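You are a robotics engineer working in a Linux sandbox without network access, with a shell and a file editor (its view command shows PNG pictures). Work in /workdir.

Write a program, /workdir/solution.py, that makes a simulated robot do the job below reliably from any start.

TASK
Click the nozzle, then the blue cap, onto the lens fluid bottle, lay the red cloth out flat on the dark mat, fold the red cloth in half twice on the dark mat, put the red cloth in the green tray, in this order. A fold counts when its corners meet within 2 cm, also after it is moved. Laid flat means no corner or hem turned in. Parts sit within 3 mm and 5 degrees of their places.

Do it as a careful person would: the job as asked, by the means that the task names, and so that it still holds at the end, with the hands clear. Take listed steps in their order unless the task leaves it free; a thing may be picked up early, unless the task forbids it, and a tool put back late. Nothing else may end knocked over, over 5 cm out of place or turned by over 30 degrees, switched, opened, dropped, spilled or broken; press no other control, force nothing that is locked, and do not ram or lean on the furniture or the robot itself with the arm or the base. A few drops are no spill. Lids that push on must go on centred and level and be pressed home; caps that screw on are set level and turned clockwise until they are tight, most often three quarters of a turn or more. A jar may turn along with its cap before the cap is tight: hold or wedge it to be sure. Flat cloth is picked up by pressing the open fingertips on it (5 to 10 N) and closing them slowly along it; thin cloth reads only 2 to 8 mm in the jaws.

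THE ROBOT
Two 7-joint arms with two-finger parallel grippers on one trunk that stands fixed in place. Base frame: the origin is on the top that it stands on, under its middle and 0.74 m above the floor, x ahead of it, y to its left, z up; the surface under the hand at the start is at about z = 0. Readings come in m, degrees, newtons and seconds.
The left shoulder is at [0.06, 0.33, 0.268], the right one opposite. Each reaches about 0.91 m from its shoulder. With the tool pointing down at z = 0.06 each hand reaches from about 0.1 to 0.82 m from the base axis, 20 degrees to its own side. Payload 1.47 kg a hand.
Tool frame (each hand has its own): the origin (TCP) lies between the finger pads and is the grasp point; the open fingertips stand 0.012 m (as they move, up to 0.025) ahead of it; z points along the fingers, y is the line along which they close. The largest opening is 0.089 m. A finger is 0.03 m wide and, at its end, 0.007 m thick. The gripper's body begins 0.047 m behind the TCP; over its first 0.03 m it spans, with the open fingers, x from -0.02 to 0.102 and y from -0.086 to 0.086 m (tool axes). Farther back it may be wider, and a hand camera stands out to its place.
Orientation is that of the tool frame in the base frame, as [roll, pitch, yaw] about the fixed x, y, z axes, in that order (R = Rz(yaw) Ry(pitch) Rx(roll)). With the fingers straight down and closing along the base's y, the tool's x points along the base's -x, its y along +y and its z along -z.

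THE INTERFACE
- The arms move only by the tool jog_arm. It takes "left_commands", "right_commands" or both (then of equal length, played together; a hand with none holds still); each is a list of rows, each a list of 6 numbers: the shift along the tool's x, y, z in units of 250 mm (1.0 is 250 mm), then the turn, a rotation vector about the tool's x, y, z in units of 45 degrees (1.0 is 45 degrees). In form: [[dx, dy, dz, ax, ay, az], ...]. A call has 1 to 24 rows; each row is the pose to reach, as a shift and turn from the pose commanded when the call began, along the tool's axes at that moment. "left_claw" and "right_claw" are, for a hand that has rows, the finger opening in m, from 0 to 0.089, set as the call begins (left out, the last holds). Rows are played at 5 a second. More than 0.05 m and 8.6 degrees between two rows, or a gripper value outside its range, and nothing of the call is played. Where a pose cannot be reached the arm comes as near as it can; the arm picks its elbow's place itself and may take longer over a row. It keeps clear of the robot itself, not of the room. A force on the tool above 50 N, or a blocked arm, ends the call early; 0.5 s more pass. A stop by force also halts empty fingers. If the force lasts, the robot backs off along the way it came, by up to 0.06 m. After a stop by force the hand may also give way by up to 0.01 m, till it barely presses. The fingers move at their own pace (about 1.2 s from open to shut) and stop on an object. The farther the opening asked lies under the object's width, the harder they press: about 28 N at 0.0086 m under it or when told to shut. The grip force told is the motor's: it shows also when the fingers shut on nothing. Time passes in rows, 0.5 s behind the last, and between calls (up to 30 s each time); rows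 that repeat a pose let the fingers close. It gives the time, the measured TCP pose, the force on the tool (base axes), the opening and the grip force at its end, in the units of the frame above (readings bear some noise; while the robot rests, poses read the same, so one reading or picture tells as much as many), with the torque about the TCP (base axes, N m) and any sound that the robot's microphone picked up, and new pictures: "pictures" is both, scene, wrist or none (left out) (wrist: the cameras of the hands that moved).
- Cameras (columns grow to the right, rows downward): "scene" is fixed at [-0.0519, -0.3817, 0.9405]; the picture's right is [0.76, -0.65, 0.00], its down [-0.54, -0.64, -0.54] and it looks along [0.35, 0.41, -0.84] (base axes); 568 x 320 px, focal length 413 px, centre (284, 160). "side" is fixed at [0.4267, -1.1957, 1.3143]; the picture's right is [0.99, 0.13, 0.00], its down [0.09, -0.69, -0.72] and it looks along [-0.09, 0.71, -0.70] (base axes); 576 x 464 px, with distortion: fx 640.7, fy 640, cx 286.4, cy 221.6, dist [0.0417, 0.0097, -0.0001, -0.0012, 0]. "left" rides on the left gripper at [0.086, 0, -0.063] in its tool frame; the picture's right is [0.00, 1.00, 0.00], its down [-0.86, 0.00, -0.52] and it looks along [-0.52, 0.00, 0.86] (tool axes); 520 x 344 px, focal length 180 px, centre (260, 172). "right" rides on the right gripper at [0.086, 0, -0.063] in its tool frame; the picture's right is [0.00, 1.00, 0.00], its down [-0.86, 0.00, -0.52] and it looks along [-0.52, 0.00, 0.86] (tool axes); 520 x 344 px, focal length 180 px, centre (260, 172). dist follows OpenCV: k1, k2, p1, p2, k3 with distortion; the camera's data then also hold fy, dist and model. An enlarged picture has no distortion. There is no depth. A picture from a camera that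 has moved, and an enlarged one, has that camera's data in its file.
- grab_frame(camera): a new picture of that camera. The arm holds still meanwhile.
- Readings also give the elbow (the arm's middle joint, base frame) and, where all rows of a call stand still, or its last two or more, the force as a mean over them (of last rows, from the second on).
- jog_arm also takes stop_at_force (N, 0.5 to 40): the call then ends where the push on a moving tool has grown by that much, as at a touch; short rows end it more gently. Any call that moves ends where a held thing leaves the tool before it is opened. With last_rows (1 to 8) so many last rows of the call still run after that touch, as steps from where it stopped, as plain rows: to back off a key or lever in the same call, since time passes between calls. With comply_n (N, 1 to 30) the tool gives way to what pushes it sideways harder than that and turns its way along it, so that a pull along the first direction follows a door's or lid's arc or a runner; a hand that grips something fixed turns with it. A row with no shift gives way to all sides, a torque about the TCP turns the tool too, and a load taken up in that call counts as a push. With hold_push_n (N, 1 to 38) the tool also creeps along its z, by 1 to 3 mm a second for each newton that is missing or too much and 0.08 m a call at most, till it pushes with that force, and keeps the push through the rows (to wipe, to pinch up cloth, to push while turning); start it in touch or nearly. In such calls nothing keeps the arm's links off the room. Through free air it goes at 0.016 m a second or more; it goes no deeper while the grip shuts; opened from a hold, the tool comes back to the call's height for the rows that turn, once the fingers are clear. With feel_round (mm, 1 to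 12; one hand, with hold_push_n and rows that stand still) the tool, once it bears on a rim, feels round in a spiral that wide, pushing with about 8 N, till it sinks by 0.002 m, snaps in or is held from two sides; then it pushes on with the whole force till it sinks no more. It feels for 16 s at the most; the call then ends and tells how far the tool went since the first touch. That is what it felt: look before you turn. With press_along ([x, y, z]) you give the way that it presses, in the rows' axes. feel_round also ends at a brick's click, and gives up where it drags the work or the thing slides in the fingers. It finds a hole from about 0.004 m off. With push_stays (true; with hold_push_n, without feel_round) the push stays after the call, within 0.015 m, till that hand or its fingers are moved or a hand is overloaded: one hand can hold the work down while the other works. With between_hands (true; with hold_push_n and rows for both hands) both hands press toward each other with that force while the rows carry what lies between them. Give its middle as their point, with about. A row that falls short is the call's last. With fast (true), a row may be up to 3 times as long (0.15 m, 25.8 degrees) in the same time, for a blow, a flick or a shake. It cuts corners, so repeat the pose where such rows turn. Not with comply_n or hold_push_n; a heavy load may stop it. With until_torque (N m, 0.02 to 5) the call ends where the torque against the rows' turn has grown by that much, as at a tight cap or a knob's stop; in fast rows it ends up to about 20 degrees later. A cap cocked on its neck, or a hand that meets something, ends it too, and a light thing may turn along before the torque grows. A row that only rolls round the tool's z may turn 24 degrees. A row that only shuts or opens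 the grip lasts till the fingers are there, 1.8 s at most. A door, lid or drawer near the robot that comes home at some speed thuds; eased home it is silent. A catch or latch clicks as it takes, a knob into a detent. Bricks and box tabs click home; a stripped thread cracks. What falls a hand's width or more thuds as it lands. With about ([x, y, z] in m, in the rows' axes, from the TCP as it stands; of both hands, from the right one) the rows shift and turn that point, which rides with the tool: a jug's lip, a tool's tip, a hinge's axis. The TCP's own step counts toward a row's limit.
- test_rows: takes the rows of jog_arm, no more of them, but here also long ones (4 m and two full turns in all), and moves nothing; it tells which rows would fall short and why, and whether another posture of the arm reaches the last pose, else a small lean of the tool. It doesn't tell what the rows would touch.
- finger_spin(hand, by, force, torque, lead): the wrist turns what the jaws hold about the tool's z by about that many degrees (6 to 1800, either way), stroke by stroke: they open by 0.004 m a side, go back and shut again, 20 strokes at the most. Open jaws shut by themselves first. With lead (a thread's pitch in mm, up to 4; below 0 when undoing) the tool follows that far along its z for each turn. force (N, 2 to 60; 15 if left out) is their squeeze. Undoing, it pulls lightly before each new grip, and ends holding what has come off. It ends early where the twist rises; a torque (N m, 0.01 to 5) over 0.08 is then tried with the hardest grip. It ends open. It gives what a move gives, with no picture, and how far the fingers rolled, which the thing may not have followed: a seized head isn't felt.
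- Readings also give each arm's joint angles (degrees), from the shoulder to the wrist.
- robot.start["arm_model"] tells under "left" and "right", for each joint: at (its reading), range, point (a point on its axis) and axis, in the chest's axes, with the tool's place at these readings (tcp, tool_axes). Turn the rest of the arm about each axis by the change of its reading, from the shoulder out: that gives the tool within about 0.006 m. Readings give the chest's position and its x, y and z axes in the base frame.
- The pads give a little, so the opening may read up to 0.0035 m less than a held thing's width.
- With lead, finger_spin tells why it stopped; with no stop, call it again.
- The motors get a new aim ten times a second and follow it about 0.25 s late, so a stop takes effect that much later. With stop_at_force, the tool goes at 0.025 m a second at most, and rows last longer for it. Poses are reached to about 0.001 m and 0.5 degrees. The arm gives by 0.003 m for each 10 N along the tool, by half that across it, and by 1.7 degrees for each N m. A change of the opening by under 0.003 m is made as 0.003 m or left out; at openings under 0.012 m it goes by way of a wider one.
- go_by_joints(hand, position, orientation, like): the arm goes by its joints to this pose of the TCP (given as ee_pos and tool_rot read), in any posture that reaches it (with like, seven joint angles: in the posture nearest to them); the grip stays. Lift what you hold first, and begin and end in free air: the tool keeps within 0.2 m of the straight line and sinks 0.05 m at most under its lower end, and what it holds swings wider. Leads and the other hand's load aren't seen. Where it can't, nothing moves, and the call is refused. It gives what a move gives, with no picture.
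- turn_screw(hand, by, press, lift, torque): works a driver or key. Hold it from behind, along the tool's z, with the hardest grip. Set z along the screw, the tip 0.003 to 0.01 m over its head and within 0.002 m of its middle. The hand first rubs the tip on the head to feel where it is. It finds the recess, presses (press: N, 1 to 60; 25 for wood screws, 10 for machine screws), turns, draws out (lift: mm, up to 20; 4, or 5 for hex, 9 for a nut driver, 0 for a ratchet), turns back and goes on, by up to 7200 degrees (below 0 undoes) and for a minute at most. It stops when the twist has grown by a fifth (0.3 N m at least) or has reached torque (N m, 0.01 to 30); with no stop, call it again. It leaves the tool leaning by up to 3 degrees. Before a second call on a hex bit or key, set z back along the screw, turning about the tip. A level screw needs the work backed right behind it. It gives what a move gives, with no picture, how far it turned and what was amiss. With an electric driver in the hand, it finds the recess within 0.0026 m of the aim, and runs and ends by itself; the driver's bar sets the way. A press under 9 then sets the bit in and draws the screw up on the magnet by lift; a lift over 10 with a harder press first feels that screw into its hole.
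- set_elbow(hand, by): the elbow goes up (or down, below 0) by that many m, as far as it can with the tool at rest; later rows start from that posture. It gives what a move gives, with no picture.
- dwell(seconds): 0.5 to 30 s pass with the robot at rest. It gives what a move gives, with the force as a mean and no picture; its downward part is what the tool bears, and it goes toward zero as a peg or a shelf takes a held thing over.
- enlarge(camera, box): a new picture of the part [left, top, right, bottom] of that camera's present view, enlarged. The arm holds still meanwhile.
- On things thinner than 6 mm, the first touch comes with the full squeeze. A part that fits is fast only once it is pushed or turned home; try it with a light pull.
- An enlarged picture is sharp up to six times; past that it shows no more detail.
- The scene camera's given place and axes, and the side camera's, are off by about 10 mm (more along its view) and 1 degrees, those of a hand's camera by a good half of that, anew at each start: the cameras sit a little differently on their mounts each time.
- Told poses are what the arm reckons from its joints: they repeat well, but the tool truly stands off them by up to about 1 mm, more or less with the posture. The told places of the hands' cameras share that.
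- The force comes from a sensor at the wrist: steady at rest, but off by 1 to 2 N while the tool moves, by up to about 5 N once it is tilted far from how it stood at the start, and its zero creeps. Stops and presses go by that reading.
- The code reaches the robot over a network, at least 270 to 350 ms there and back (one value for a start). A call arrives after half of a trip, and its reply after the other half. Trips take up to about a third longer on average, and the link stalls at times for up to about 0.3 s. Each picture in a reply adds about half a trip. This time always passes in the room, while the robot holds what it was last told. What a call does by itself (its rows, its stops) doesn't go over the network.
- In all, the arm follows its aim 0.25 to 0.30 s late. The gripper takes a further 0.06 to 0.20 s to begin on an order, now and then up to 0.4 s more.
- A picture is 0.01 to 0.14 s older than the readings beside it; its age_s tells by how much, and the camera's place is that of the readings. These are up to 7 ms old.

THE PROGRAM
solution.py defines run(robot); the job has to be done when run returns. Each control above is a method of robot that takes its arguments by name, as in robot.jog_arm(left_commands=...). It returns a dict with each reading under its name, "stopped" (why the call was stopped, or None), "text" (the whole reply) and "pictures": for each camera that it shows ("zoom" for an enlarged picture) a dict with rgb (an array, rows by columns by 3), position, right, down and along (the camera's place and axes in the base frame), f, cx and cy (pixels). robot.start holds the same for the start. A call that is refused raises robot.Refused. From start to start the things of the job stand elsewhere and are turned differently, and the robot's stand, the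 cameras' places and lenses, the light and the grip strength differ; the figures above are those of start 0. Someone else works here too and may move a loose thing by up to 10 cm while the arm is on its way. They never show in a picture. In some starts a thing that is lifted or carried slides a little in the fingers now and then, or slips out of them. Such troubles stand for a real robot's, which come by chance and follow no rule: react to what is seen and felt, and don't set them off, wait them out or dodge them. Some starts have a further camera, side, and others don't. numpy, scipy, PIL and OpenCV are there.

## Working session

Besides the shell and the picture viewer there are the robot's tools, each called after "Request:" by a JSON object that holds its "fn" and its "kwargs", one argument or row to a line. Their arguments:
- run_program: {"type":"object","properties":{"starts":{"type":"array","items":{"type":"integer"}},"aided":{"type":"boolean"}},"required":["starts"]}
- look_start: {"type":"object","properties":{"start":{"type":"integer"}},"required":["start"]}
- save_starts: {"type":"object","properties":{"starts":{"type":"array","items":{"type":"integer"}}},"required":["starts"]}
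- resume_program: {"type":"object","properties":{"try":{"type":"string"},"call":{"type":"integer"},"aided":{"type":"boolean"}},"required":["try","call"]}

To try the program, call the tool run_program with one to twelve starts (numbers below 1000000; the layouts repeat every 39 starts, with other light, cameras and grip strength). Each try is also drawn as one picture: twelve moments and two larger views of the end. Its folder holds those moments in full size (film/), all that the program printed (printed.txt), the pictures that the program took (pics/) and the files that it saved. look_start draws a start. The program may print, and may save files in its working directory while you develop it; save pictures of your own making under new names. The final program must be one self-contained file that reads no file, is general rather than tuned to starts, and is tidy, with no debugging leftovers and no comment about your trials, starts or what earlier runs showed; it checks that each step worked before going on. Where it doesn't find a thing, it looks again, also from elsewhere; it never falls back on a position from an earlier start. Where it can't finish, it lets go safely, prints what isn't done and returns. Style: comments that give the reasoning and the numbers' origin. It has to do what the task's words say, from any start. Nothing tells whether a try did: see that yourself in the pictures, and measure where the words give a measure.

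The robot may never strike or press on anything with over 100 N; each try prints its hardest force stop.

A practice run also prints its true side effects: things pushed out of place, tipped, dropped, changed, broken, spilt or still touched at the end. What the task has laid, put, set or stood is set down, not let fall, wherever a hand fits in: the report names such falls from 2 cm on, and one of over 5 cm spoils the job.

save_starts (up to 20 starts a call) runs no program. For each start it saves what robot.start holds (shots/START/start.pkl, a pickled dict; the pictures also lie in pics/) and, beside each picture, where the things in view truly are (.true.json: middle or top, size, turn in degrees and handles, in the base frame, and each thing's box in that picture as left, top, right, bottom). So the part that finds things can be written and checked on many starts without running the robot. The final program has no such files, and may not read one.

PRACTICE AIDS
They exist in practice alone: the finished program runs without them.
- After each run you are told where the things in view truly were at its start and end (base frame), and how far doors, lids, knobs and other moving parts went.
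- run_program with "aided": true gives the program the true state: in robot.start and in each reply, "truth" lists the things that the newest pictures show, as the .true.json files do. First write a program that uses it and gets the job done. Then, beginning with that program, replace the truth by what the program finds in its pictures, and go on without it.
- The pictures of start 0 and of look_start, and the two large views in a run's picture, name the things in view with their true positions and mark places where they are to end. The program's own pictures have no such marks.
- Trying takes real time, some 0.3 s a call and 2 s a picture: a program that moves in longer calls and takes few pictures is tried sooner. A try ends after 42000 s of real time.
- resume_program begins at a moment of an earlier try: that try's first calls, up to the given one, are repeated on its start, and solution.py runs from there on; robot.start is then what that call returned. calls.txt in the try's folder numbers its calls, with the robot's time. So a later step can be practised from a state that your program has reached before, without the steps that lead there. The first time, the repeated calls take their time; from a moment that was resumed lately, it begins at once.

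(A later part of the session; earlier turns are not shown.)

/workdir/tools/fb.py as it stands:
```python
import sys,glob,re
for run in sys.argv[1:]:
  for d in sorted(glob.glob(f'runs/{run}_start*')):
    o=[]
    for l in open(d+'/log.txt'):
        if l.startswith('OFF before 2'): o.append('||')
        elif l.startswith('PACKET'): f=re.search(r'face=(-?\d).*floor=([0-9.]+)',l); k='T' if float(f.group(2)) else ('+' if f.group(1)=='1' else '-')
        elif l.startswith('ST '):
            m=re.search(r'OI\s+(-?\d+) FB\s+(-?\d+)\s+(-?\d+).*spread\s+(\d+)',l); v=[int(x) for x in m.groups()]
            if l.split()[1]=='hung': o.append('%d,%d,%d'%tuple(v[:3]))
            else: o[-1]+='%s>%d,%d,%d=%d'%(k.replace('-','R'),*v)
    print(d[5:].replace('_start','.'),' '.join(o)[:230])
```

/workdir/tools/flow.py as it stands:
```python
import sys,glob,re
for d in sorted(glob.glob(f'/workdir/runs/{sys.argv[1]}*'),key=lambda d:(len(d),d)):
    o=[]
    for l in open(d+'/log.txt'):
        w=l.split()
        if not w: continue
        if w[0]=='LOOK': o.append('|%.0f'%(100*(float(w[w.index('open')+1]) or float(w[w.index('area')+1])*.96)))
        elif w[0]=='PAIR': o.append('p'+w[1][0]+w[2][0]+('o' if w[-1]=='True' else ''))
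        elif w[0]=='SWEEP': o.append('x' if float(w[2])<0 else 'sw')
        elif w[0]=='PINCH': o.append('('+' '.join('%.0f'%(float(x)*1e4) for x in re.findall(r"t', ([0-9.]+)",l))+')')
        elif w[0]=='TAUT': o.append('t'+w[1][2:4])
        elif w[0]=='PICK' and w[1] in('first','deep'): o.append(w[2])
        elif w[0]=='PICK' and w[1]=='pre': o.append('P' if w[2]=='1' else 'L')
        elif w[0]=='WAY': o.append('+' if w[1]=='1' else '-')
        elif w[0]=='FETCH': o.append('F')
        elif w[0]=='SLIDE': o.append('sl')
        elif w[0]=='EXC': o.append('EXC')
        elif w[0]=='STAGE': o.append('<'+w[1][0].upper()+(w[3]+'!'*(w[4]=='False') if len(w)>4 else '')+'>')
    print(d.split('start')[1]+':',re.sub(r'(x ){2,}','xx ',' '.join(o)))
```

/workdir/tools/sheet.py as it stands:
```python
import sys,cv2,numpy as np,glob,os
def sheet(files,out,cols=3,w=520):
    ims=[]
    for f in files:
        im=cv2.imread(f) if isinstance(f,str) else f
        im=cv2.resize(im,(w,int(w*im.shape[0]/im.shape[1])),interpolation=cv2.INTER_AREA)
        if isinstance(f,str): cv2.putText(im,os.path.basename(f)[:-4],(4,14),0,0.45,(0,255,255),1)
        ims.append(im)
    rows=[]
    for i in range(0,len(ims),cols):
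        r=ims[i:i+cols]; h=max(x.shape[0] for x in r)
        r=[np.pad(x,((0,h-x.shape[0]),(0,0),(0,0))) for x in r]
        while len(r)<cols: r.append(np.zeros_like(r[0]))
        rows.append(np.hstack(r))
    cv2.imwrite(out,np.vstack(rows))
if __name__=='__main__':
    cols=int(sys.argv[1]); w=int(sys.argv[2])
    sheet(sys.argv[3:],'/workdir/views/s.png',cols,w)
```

```bash
cd /workdir && python3 tools/flow.py 117 | cut -c1-700; grep -H "^LIFT" runs/117_*/log.txt
```

```text
30: |22 pNN + (31 86) t23 |59 p12 - (113 20) t27 |95 sw |95 sw |97 sw |99 sw |100 <F> (20 20) |52 <S4> (35) |27 <P9> (27) |27 <P9> (27) |26 <T9>
50: |31 p3h + (36 22) t20 |59 p32 - (22 22) t27 |94 sw |96 sw |98 <F> (22 22) |51 <S9> (22) |25 <P14!> (14) |27 <P40!> (0) |27 <P40!> (25) |25 <P54!> (29) |26 <P60!> |26 F (22) |31 pNh + (104 32) t14 |35 p3h + (25 0) (101) t16 |37 p21 - (0 25) (29) t11 |34 p20 + (25 25) t33 |26 F (22) |47 pNN - (72 14) t23 |61 p0N + (22 22) t19 |75 pcc - (22 65) t18 |64 pNN - (25 22) t21 |66 p0N + (14 22) t21 |67 p2N - (22 65) t23 |73 pN2 + (14 0) (22) t18 |71 p2N + (22 32) t17 |74 pcc - (29 22) t25 |83
71: |31 p3h + (36 20) t21 |58 p32 - (20 20) t26 |93 sw |96 sw |97 sw |99 <F> (20 20) |52 <S7> (25) |26 <P15> (28) |27 <P13> (28) |27 <T8>
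80: |29 p3h pN2 + (36 24) t23 |48 p21 - (21 21) t26 |83 pcc + (21 15) t26 |84 sw |83 x |84 x |85 x |85 x |85 sw |83 pcc - (24 21) t21 |82 sw |84 sw |83 sw |85 sw |85 sw |84 sw |85 pcco - (33 21) t24 |72 pcc + (117 21) t26 |87 sw |88 sw |85 pcc + (21 21) t24 |94 sw |95 <F> (21 21) |51 <S5> (21) (27) |28 <P26!> (33) |27 <P16!> (33) |27 <P13> (33) |26 <T14>
81: |31 p3h + (20 20) t13 |64 p21 - (20 109) t27 |80 p30 + (20 20) t27 |98 sw |97 <F> (20 20) |52 <S5> (28) |26 <P15> (31) |26 <P16> (39) |27 <T16!>
82: |28 p3h p3h p3h + (36 8) t19 |27 p2h - (60 29) t18 |47 p02 - (23 29) t26 |47 p10 + (29 8) t19 |22 pNh - (23 21) t20 |59 p2N - (23 21) t19 |79 pcc + (44 88) t23 |76 x |78 sw |84 x |84 sw |85 sw |87 sw |96 sw |98 sw |98 sw |99 <F> (21 21) |50 <S15> (36) |27 <P21!> (29) |27 <P20> (29) |27 <T15!>
84: |29 F (20) |45 p1N - (24 20) t26 |63 p30 + (20 20) t27 |92 sw |94 sw |94 sw |96 sw |98 <F> (20 20) |51 <S5> (27) |27 <P9> (27) |26 <P8> (27) |26 <T15>
90: |30 pN2 - (32 21) t16 |38 p3h + (21 103) t17 |69 p30 + (21 21) t24 |95 sw |97 <F> (21 21) |51 <S4> (32) |28 <P25!> (28) |28 <P17!> (37) |28 <P19!> (28) |28 <P13!> (28) |26 <T12!>
93: |31 p3h + (36 14) t20 |54 p32 - (22 25) t21 |76 pcc + (22 36) t21 |77 sw |81 sw |82 sw |93 sw |93 sw |95 sw |96 pcc - (22 22) t25 |94 sw |97 sw |97 sw |95 (14) |92 sw |95 x (22) |78 xx sw |93 pcc + (22 22) t27 |93 sw |93 (22) |81 sw |91 sw |90 pcco + (22 22) t26 |83 sw |84 pcc - (22 22) t27 |93 sw |97 sw |100 sw |99 <F> (22 22) |51 <S7> (40) |26 <P14> (29) |27 <P19!> (29) |27 <P18!> (36) |27 <T20!>
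96: |31 p3h + (59 21) t20 |57 p32 - (21 21) t27 |95 sw |96 sw |98 <F> (21 21) |52 <S5> (32) |27 <P21!> (28) |27 <P14> (38) |28 <T16!>
97: |31 p3h + (38 21) t17 |43 p31 + (21 21) t33 |47 p12 - (84 21) t27 |88 pcc + (21 21) t27 |97 sw |97 sw |96 (21) |93 x sw x sw |96 (21) |85 xx |85 p01 + (21 21) t25 |94 sw |95 sw |97 sw |96 sw |99 sw |98 <F> (21 21) |52 <S6> (53) |27 <P37!> (49) |27 <P30!> (28) |27 <P20!> (28) |27 <P28!> (38) |28 <P35!> (35) |27 <P31!> |27 F (24) (24) (21) |45 p12 - (21 21) t21 |55 p01 + (21 21) t27 |92 sw |94 (21) |78 sw |94
113: |31 p3h + (15 24) t12 |51 p30 - (20 20) t27 |95 sw |95 sw |99 sw |98 <F> (20 20) |52 <S5> (24) |27 <P23!> (29) |27 <P14> (33) |26 <T10!>
runs/117_start93/log.txt:LIFT room 0.042 ['right'] 20 0
runs/117_start93/log.txt:LIFT room 0.009 ['left'] 24 1
runs/117_start93/log.txt:LIFT room 0.058 ['right'] 23 0
runs/117_start93/log.txt:LIFT room 0.013 ['right'] 28 0
runs/117_start97/log.txt:LIFT room 0.031 ['right'] 9 0
runs/117_start97/log.txt:LIFT room 0.027 ['left'] 15 1
runs/117_start97/log.txt:LIFT room 0.069 ['left'] 33 0
```

```bash
cd /workdir && cp dev/flatten.py dev/flatten_v16.py && cp dev/fold.py dev/fold_v23.py && cp dev/cloth.py dev/cloth_v117.py; python3 tools/sheet.py 8 240 $(ls runs/117_start93/v_*.jpg | head -32)
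```

```text
(no output)
```

View /workdir/views/s.png

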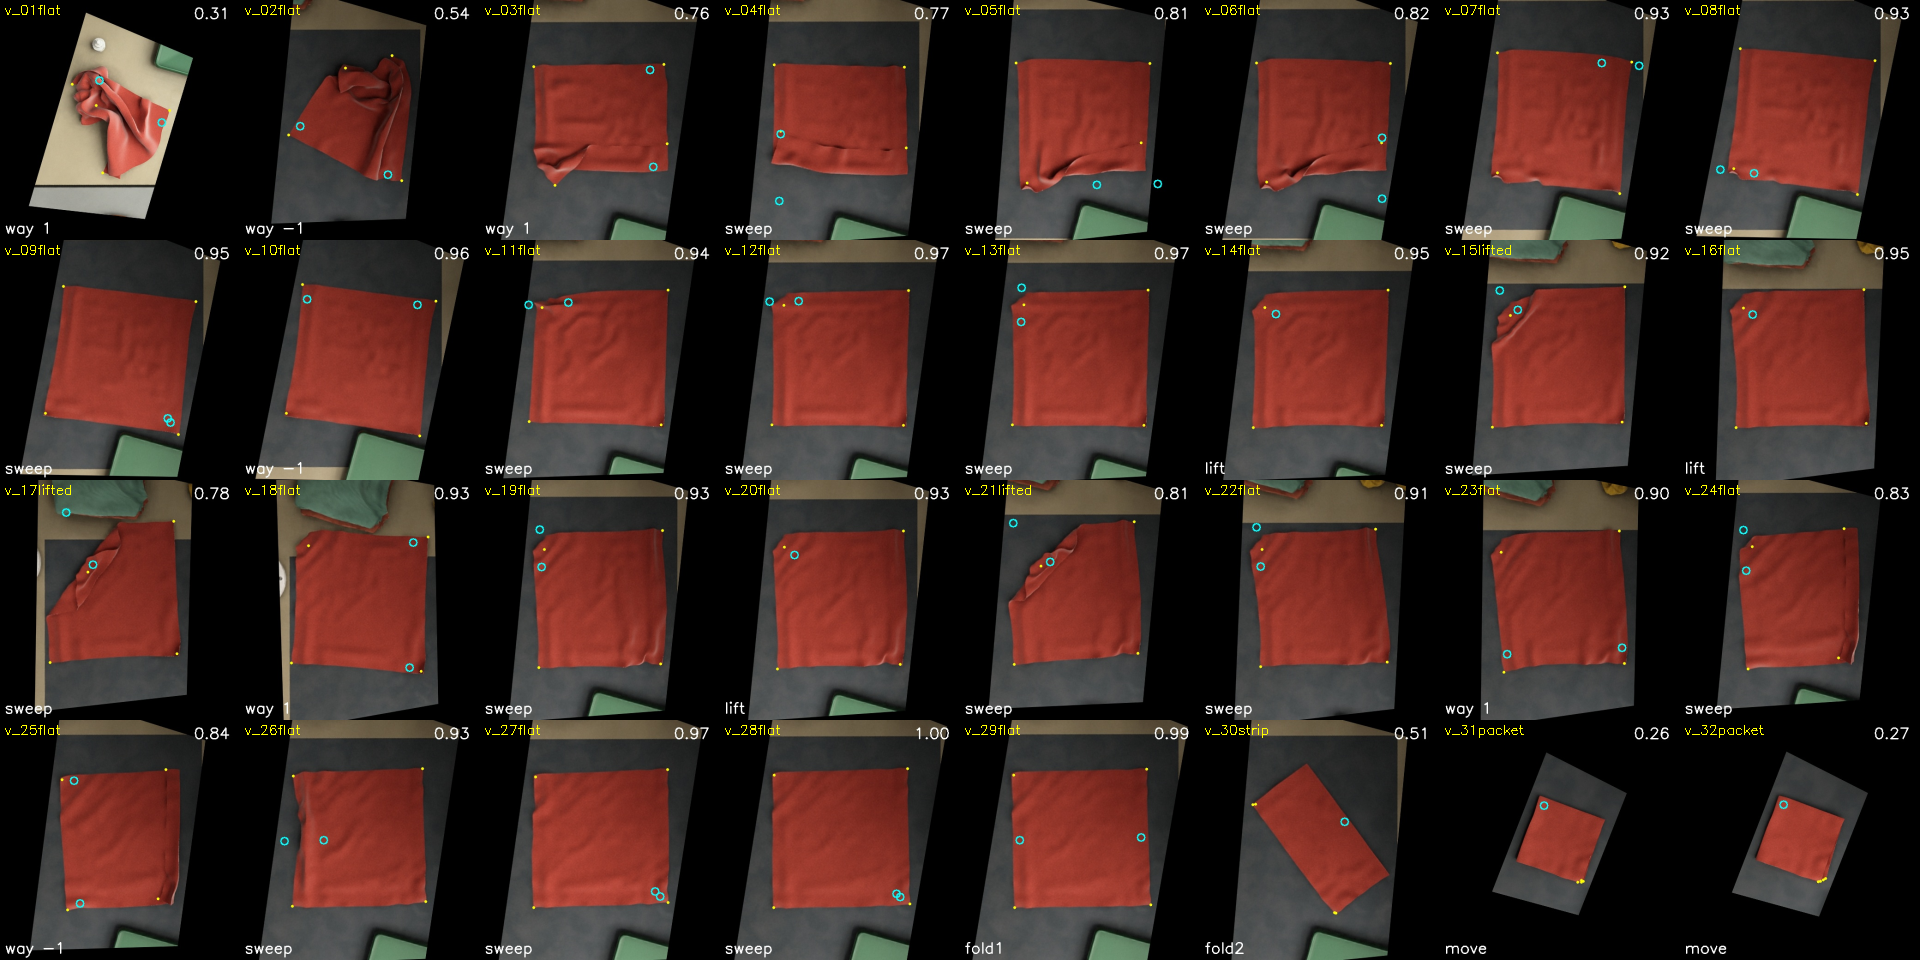

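```bash
cd /workdir && python3 tools/sheet.py 8 240 $(ls runs/117_start97/v_*.jpg | tail -n +5 | head -32); grep -h "^ST\|^STAGE\|^HEIGHTS\|^OFF before" runs/117_start97/log.txt | cut -c1-170
```

```text
HEIGHTS [-0.1  0.5 -5.5  0.6] true [1, 1, 1, 1] at [36, 127, -143, -53] par [ 0.0001 -0.5952]
STAGE flat
OFF before 1 e [146, -146, 148, -141] u [148, 144, -147, -147]
STAGE strip spread 6 True box [150.7 299. ] miss 4.4
OFF before 2 e [147, 145, -148, -149] u [-134, -135, -137, -131]
ST hung   way  13  13 -16 -10 | u  12   2 -16   3 | z  -2   3  -0  -0 | OI  14 FB  18   9 | ptp 28 spread 41 | at -21 -188 w 53
ST free   way   4   0  -2  -2 | u  14   4 -21   3 | z   4   0  -3  -1 | OI  17 FB  25  11 | ptp 36 spread 37 | at -19 -169 w 217
STAGE packet spread 37 False box [159.5 160.2] miss 18.2
ST hung   way  10   5 -11  -4 | u  14   1 -14  -1 | z  -2   4  -3   0 | OI  13 FB  14  15 | ptp 27 spread 35 | at -13 -183 w 49
ST free   way   3  -2  -0  -1 | u  13   2 -14  -1 | z   6   0  -6   0 | OI  12 FB  16  15 | ptp 27 spread 30 | at -15 -168 w 217
STAGE packet spread 30 False box [158.5 159.4] miss 17.4
ST hung   way   7   5  -8  -4 | u   8  -1  -8   0 | z   0   3  -4   0 | OI   9 FB   7   8 | ptp 16 spread 22 | at  -1 -182 w 28
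ST free   way   3  -3   2  -1 | u   8   0  -8  -1 | z   5   1  -6   0 | OI   7 FB   8   9 | ptp 16 spread 20 | at -20 -167 w 220
STAGE packet spread 20 False box [153.3 156.4] miss 10.0
ST hung   way  13   3 -14  -2 | u  14  -5 -13   4 | z  -3   5  -2  -2 | OI  18 FB   8   9 | ptp 26 spread 37 | at -15 -184 w 28
ST free   way   3  -4  -0   1 | u  13  -4 -11   2 | z   7  -3  -6   1 | OI  16 FB   7  11 | ptp 25 spread 28 | at -16 -168 w 217
STAGE packet spread 28 False box [152.5 164. ] miss 13.8
ST hung   way  12   1 -11  -2 | u  18  -3 -17   2 | z  -2   6  -0  -3 | OI  20 FB  14  16 | ptp 35 spread 41 | at -18 -184 w 38
ST free   way   3  -4  -1   2 | u  18  -3 -16   1 | z   7  -3  -4   0 | OI  19 FB  12  16 | ptp 33 spread 35 | at -18 -168 w 217
STAGE packet spread 35 False box [155.  166.8] miss 16.1
ST hung   way  10   3 -10  -3 | u  15  -2 -14   1 | z   0   5  -2  -3 | OI  16 FB  12  14 | ptp 29 spread 36 | at  -4 -184 w 35
ST free   way   4  -5  -1   2 | u  15  -3 -13   1 | z   7  -3  -5   1 | OI  16 FB  11  15 | ptp 29 spread 31 | at -19 -168 w 224
STAGE packet spread 31 False box [154.4 164.7] miss 14.1
```

View /workdir/views/s.png

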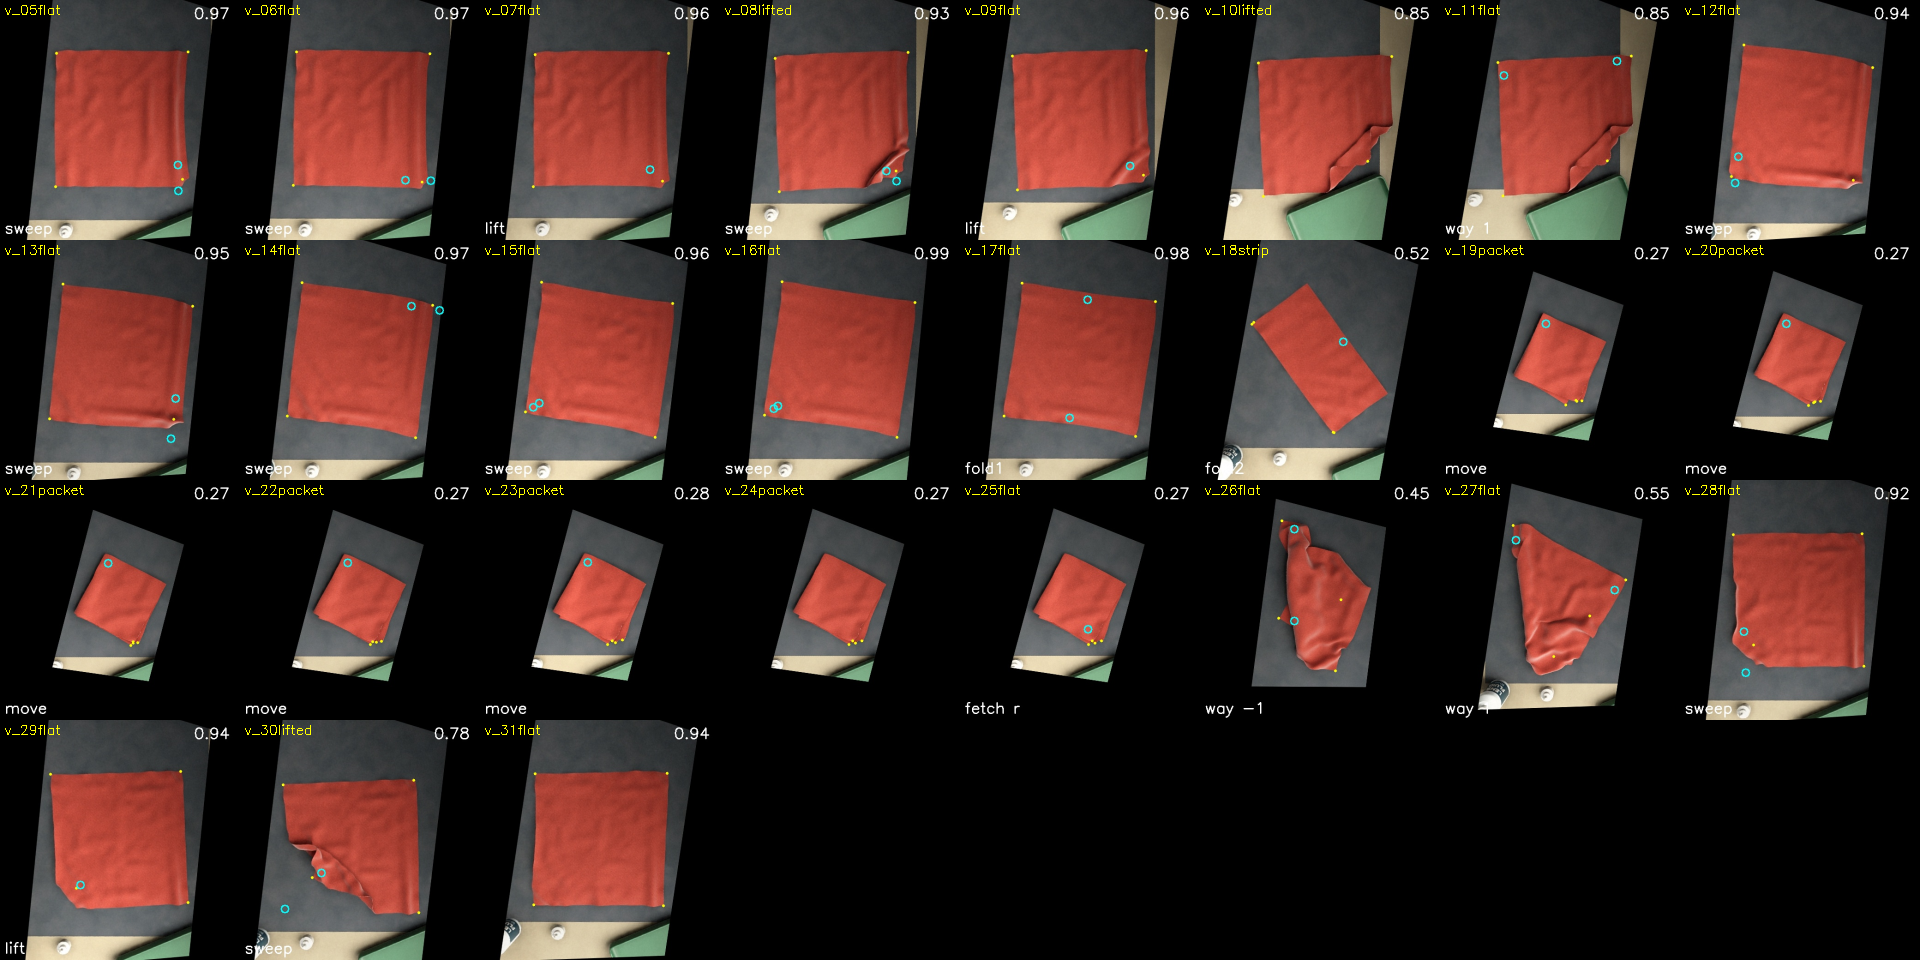

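```bash
cd /workdir && python3 tools/fb.py 117 | cut -c1-250; grep -h "^ST\|^STAGE\|^PINCH\|^PACKET" runs/117_start50/log.txt | sed -n 4,32p | cut -c1-190; grep -h "^STAGE" runs/117_start93/log.txt;  for s in 30 71 80 81 82 84 90 96 113; do grep -h "^STAGE tray" runs/117_start$s/log.txt; done; python3 tools/sheet.py 8 240 $(ls runs/117_start50/v_*.jpg | tail -n +6 | head -24) $(ls runs/117_start80/v_*.jpg | tail -n +3 | head -22)
```

```text
117.113 || 10,-2,-2R>13,14,1=23 6,2,1R>6,6,2=14 5,1,-1T>5,1,3=10
117.30 || 9,15,0R>5,5,-2=9 5,8,10R>3,5,6=9 2,2,-1T>3,-2,-2=9
117.50 || 3,2,-11R>4,4,-12=14 27,1,12R>29,12,10=40 39,-25,15R>39,-13,15=54 40,-22,22R>41,-10,23=60
117.71 || 5,13,6R>5,12,3=15 1,7,6R>2,12,9=13 -1,4,3T>3,3,6=8
117.80 || 14,-5,6R>20,-6,5=26 9,-7,7R>9,-7,7=16 6,-3,6R>5,-2,9=13 6,0,9T>6,0,10=14
117.81 || 11,5,-8R>9,6,-6=15 7,2,-4R>3,10,-1=16 8,5,0T>9,6,6=16
117.82 || 10,14,2R>10,9,3=21 10,5,-3R>8,7,-1=20 9,6,-5T>7,9,6=15
117.84 || 8,-4,-4R>7,-2,-3=9 7,0,3R>6,1,3=8 8,-3,2T>11,-4,5=15
117.90 || 15,-5,-4R>16,-13,-5=25 11,-8,-4R>11,-9,-1=17 9,-9,-9R>11,-10,-6=19 10,-3,-5R>10,-4,-1=13 9,-3,-5T>9,-4,0=12
117.93 || 8,5,0R>7,7,2=14 9,10,6R>12,5,6=19 6,5,7R>9,6,9=18 10,8,10T>12,4,9=20
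117.96 || 11,7,5R>12,14,0=21 7,10,7R>3,14,5=14 7,12,8T>6,9,9=16
117.97 || 14,18,9R>17,25,11=37 13,14,15R>12,16,15=30 9,7,8R>7,8,9=20 18,8,9R>16,7,11=28 20,14,16R>19,12,16=35 16,12,14R>16,11,15=31
PINCH [('left', 0.0022, 28.3), ('right', 0.0022, 27.7)]
STAGE strip spread 9 True box [149.8 301.4] miss 8.9
PACKET room 0.006 Place(middle=array([0.4254, 0.1245]), course=130, face=-1, tilt=32, floor=0.0, lead=0.010000000000000037) yaw [43] tray -5
PINCH [('left', 0.0022, 27.9)]
ST hung   way  -2  29 -17  -9 | u  -4  -0  -2   7 | z  -4   3   2  -0 | OI   3 FB   2 -11 | ptp 11 spread 46 | at -10 -187 w 22
ST free   way   3   0  -3   0 | u  -4  -0  -4   8 | z   5   2  -5  -2 | OI   4 FB   4 -12 | ptp 12 spread 14 | at -15 -169 w 216
STAGE packet spread 14 False box [150.3 155.2] miss 14.2
PACKET room 0.007 Place(middle=array([0.4254, 0.1245]), course=130, face=-1, tilt=32, floor=0.0, lead=0.010000000000000037) yaw [-98] tray -5
PINCH [('left', 0.0014, 28.8)]
ST hung   way   3  22 -17  -8 | u  20 -13 -14   7 | z  -3   4  -0  -1 | OI  27 FB   1  12 | ptp 34 spread 39 | at  -3 -186 w 14
ST free   way   3  -2   1  -2 | u  20  -9 -20   9 | z   1  -1   0   0 | OI  29 FB  12  10 | ptp 40 spread 40 | at   7 -172 w 216
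STAGE packet spread 40 False box [155.1 170.5] miss 24.6
PACKET room 0.007 Place(middle=array([0.4254, 0.1245]), course=130, face=-1, tilt=32, floor=0.0, lead=0.010000000000000037) yaw [-98] tray -5
PINCH [('left', 0.0, 17.2)]
STAGE packet spread 40 False box [154.9 171.6] miss 25.3
PACKET room 0.007 Place(middle=array([0.4254, 0.1245]), course=130, face=-1, tilt=32, floor=0.0, lead=0.010000000000000037) yaw [-100] tray -5
PINCH [('left', 0.0025, 27.6)]
ST hung   way  -7  27  -9 -11 | u  27 -32  -7  12 | z  -1  14  -8  -6 | OI  39 FB -25  15 | ptp 59 spread 70 | at   0 -185 w 25
ST free   way   2  -8   3   4 | u  27 -26 -13  12 | z   3  -1  -2  -1 | OI  39 FB -13  15 | ptp 53 spread 54 | at  -2 -172 w 223
STAGE packet spread 54 False box [152.4 169.5] miss 22.5
PACKET room 0.007 Place(middle=array([0.4254, 0.1245]), course=130, face=-1, tilt=32, floor=0.0, lead=0.010000000000000037) yaw [-97] tray -5
PINCH [('left', 0.0029, 3.5)]
ST hung   way  -3  23 -11 -10 | u  31 -31  -9   9 | z  -4  20  -8  -8 | OI  40 FB -22  22 | ptp 62 spread 72 | at -24 -180 w 29
ST free   way   1 -14   7   6 | u  32 -26 -16   9 | z   2   1  -3   0 | OI  41 FB -10  23 | ptp 58 spread 60 | at  -6 -171 w 216
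STAGE packet spread 60 False box [155.  174.9] miss 25.2
PINCH [('left', 0.0022, 28.2)]
PINCH [('left', 0.0104, 17.1), ('right', 0.0032, 28.5)]
PINCH [('left', 0.0025, 8.2), ('right', 0.0, 19.2)]
PINCH [('right', 0.0101, 27.5)]
STAGE flat
STAGE strip spread 7 True box [152.1 304.5] miss 6.1
STAGE packet spread 14 True box [151.6 154. ] miss 3.3
STAGE packet spread 19 False box [150.9 160.3] miss 8.8
STAGE packet spread 18 False box [150.9 158.4] miss 7.2
STAGE tray spread 20 False box [154.9 158.8] miss 9.4
STAGE tray spread 9 True box [152.1 153. ] miss 3.7
STAGE tray spread 8 True box [152.4 154.9] miss 5.8
STAGE tray spread 14 True box [153.9 154. ] miss 4.3
STAGE tray spread 16 False box [154.4 155.7] miss 6.4
STAGE tray spread 15 False box [154.7 157.2] miss 10.9
STAGE tray spread 15 True box [152.7 156.8] miss 4.3
STAGE tray spread 12 False box [152.  156.8] miss 6.9
STAGE tray spread 16 False box [155.3 159.3] miss 7.6
STAGE tray spread 10 False box [154. 155.] miss 7.0
```

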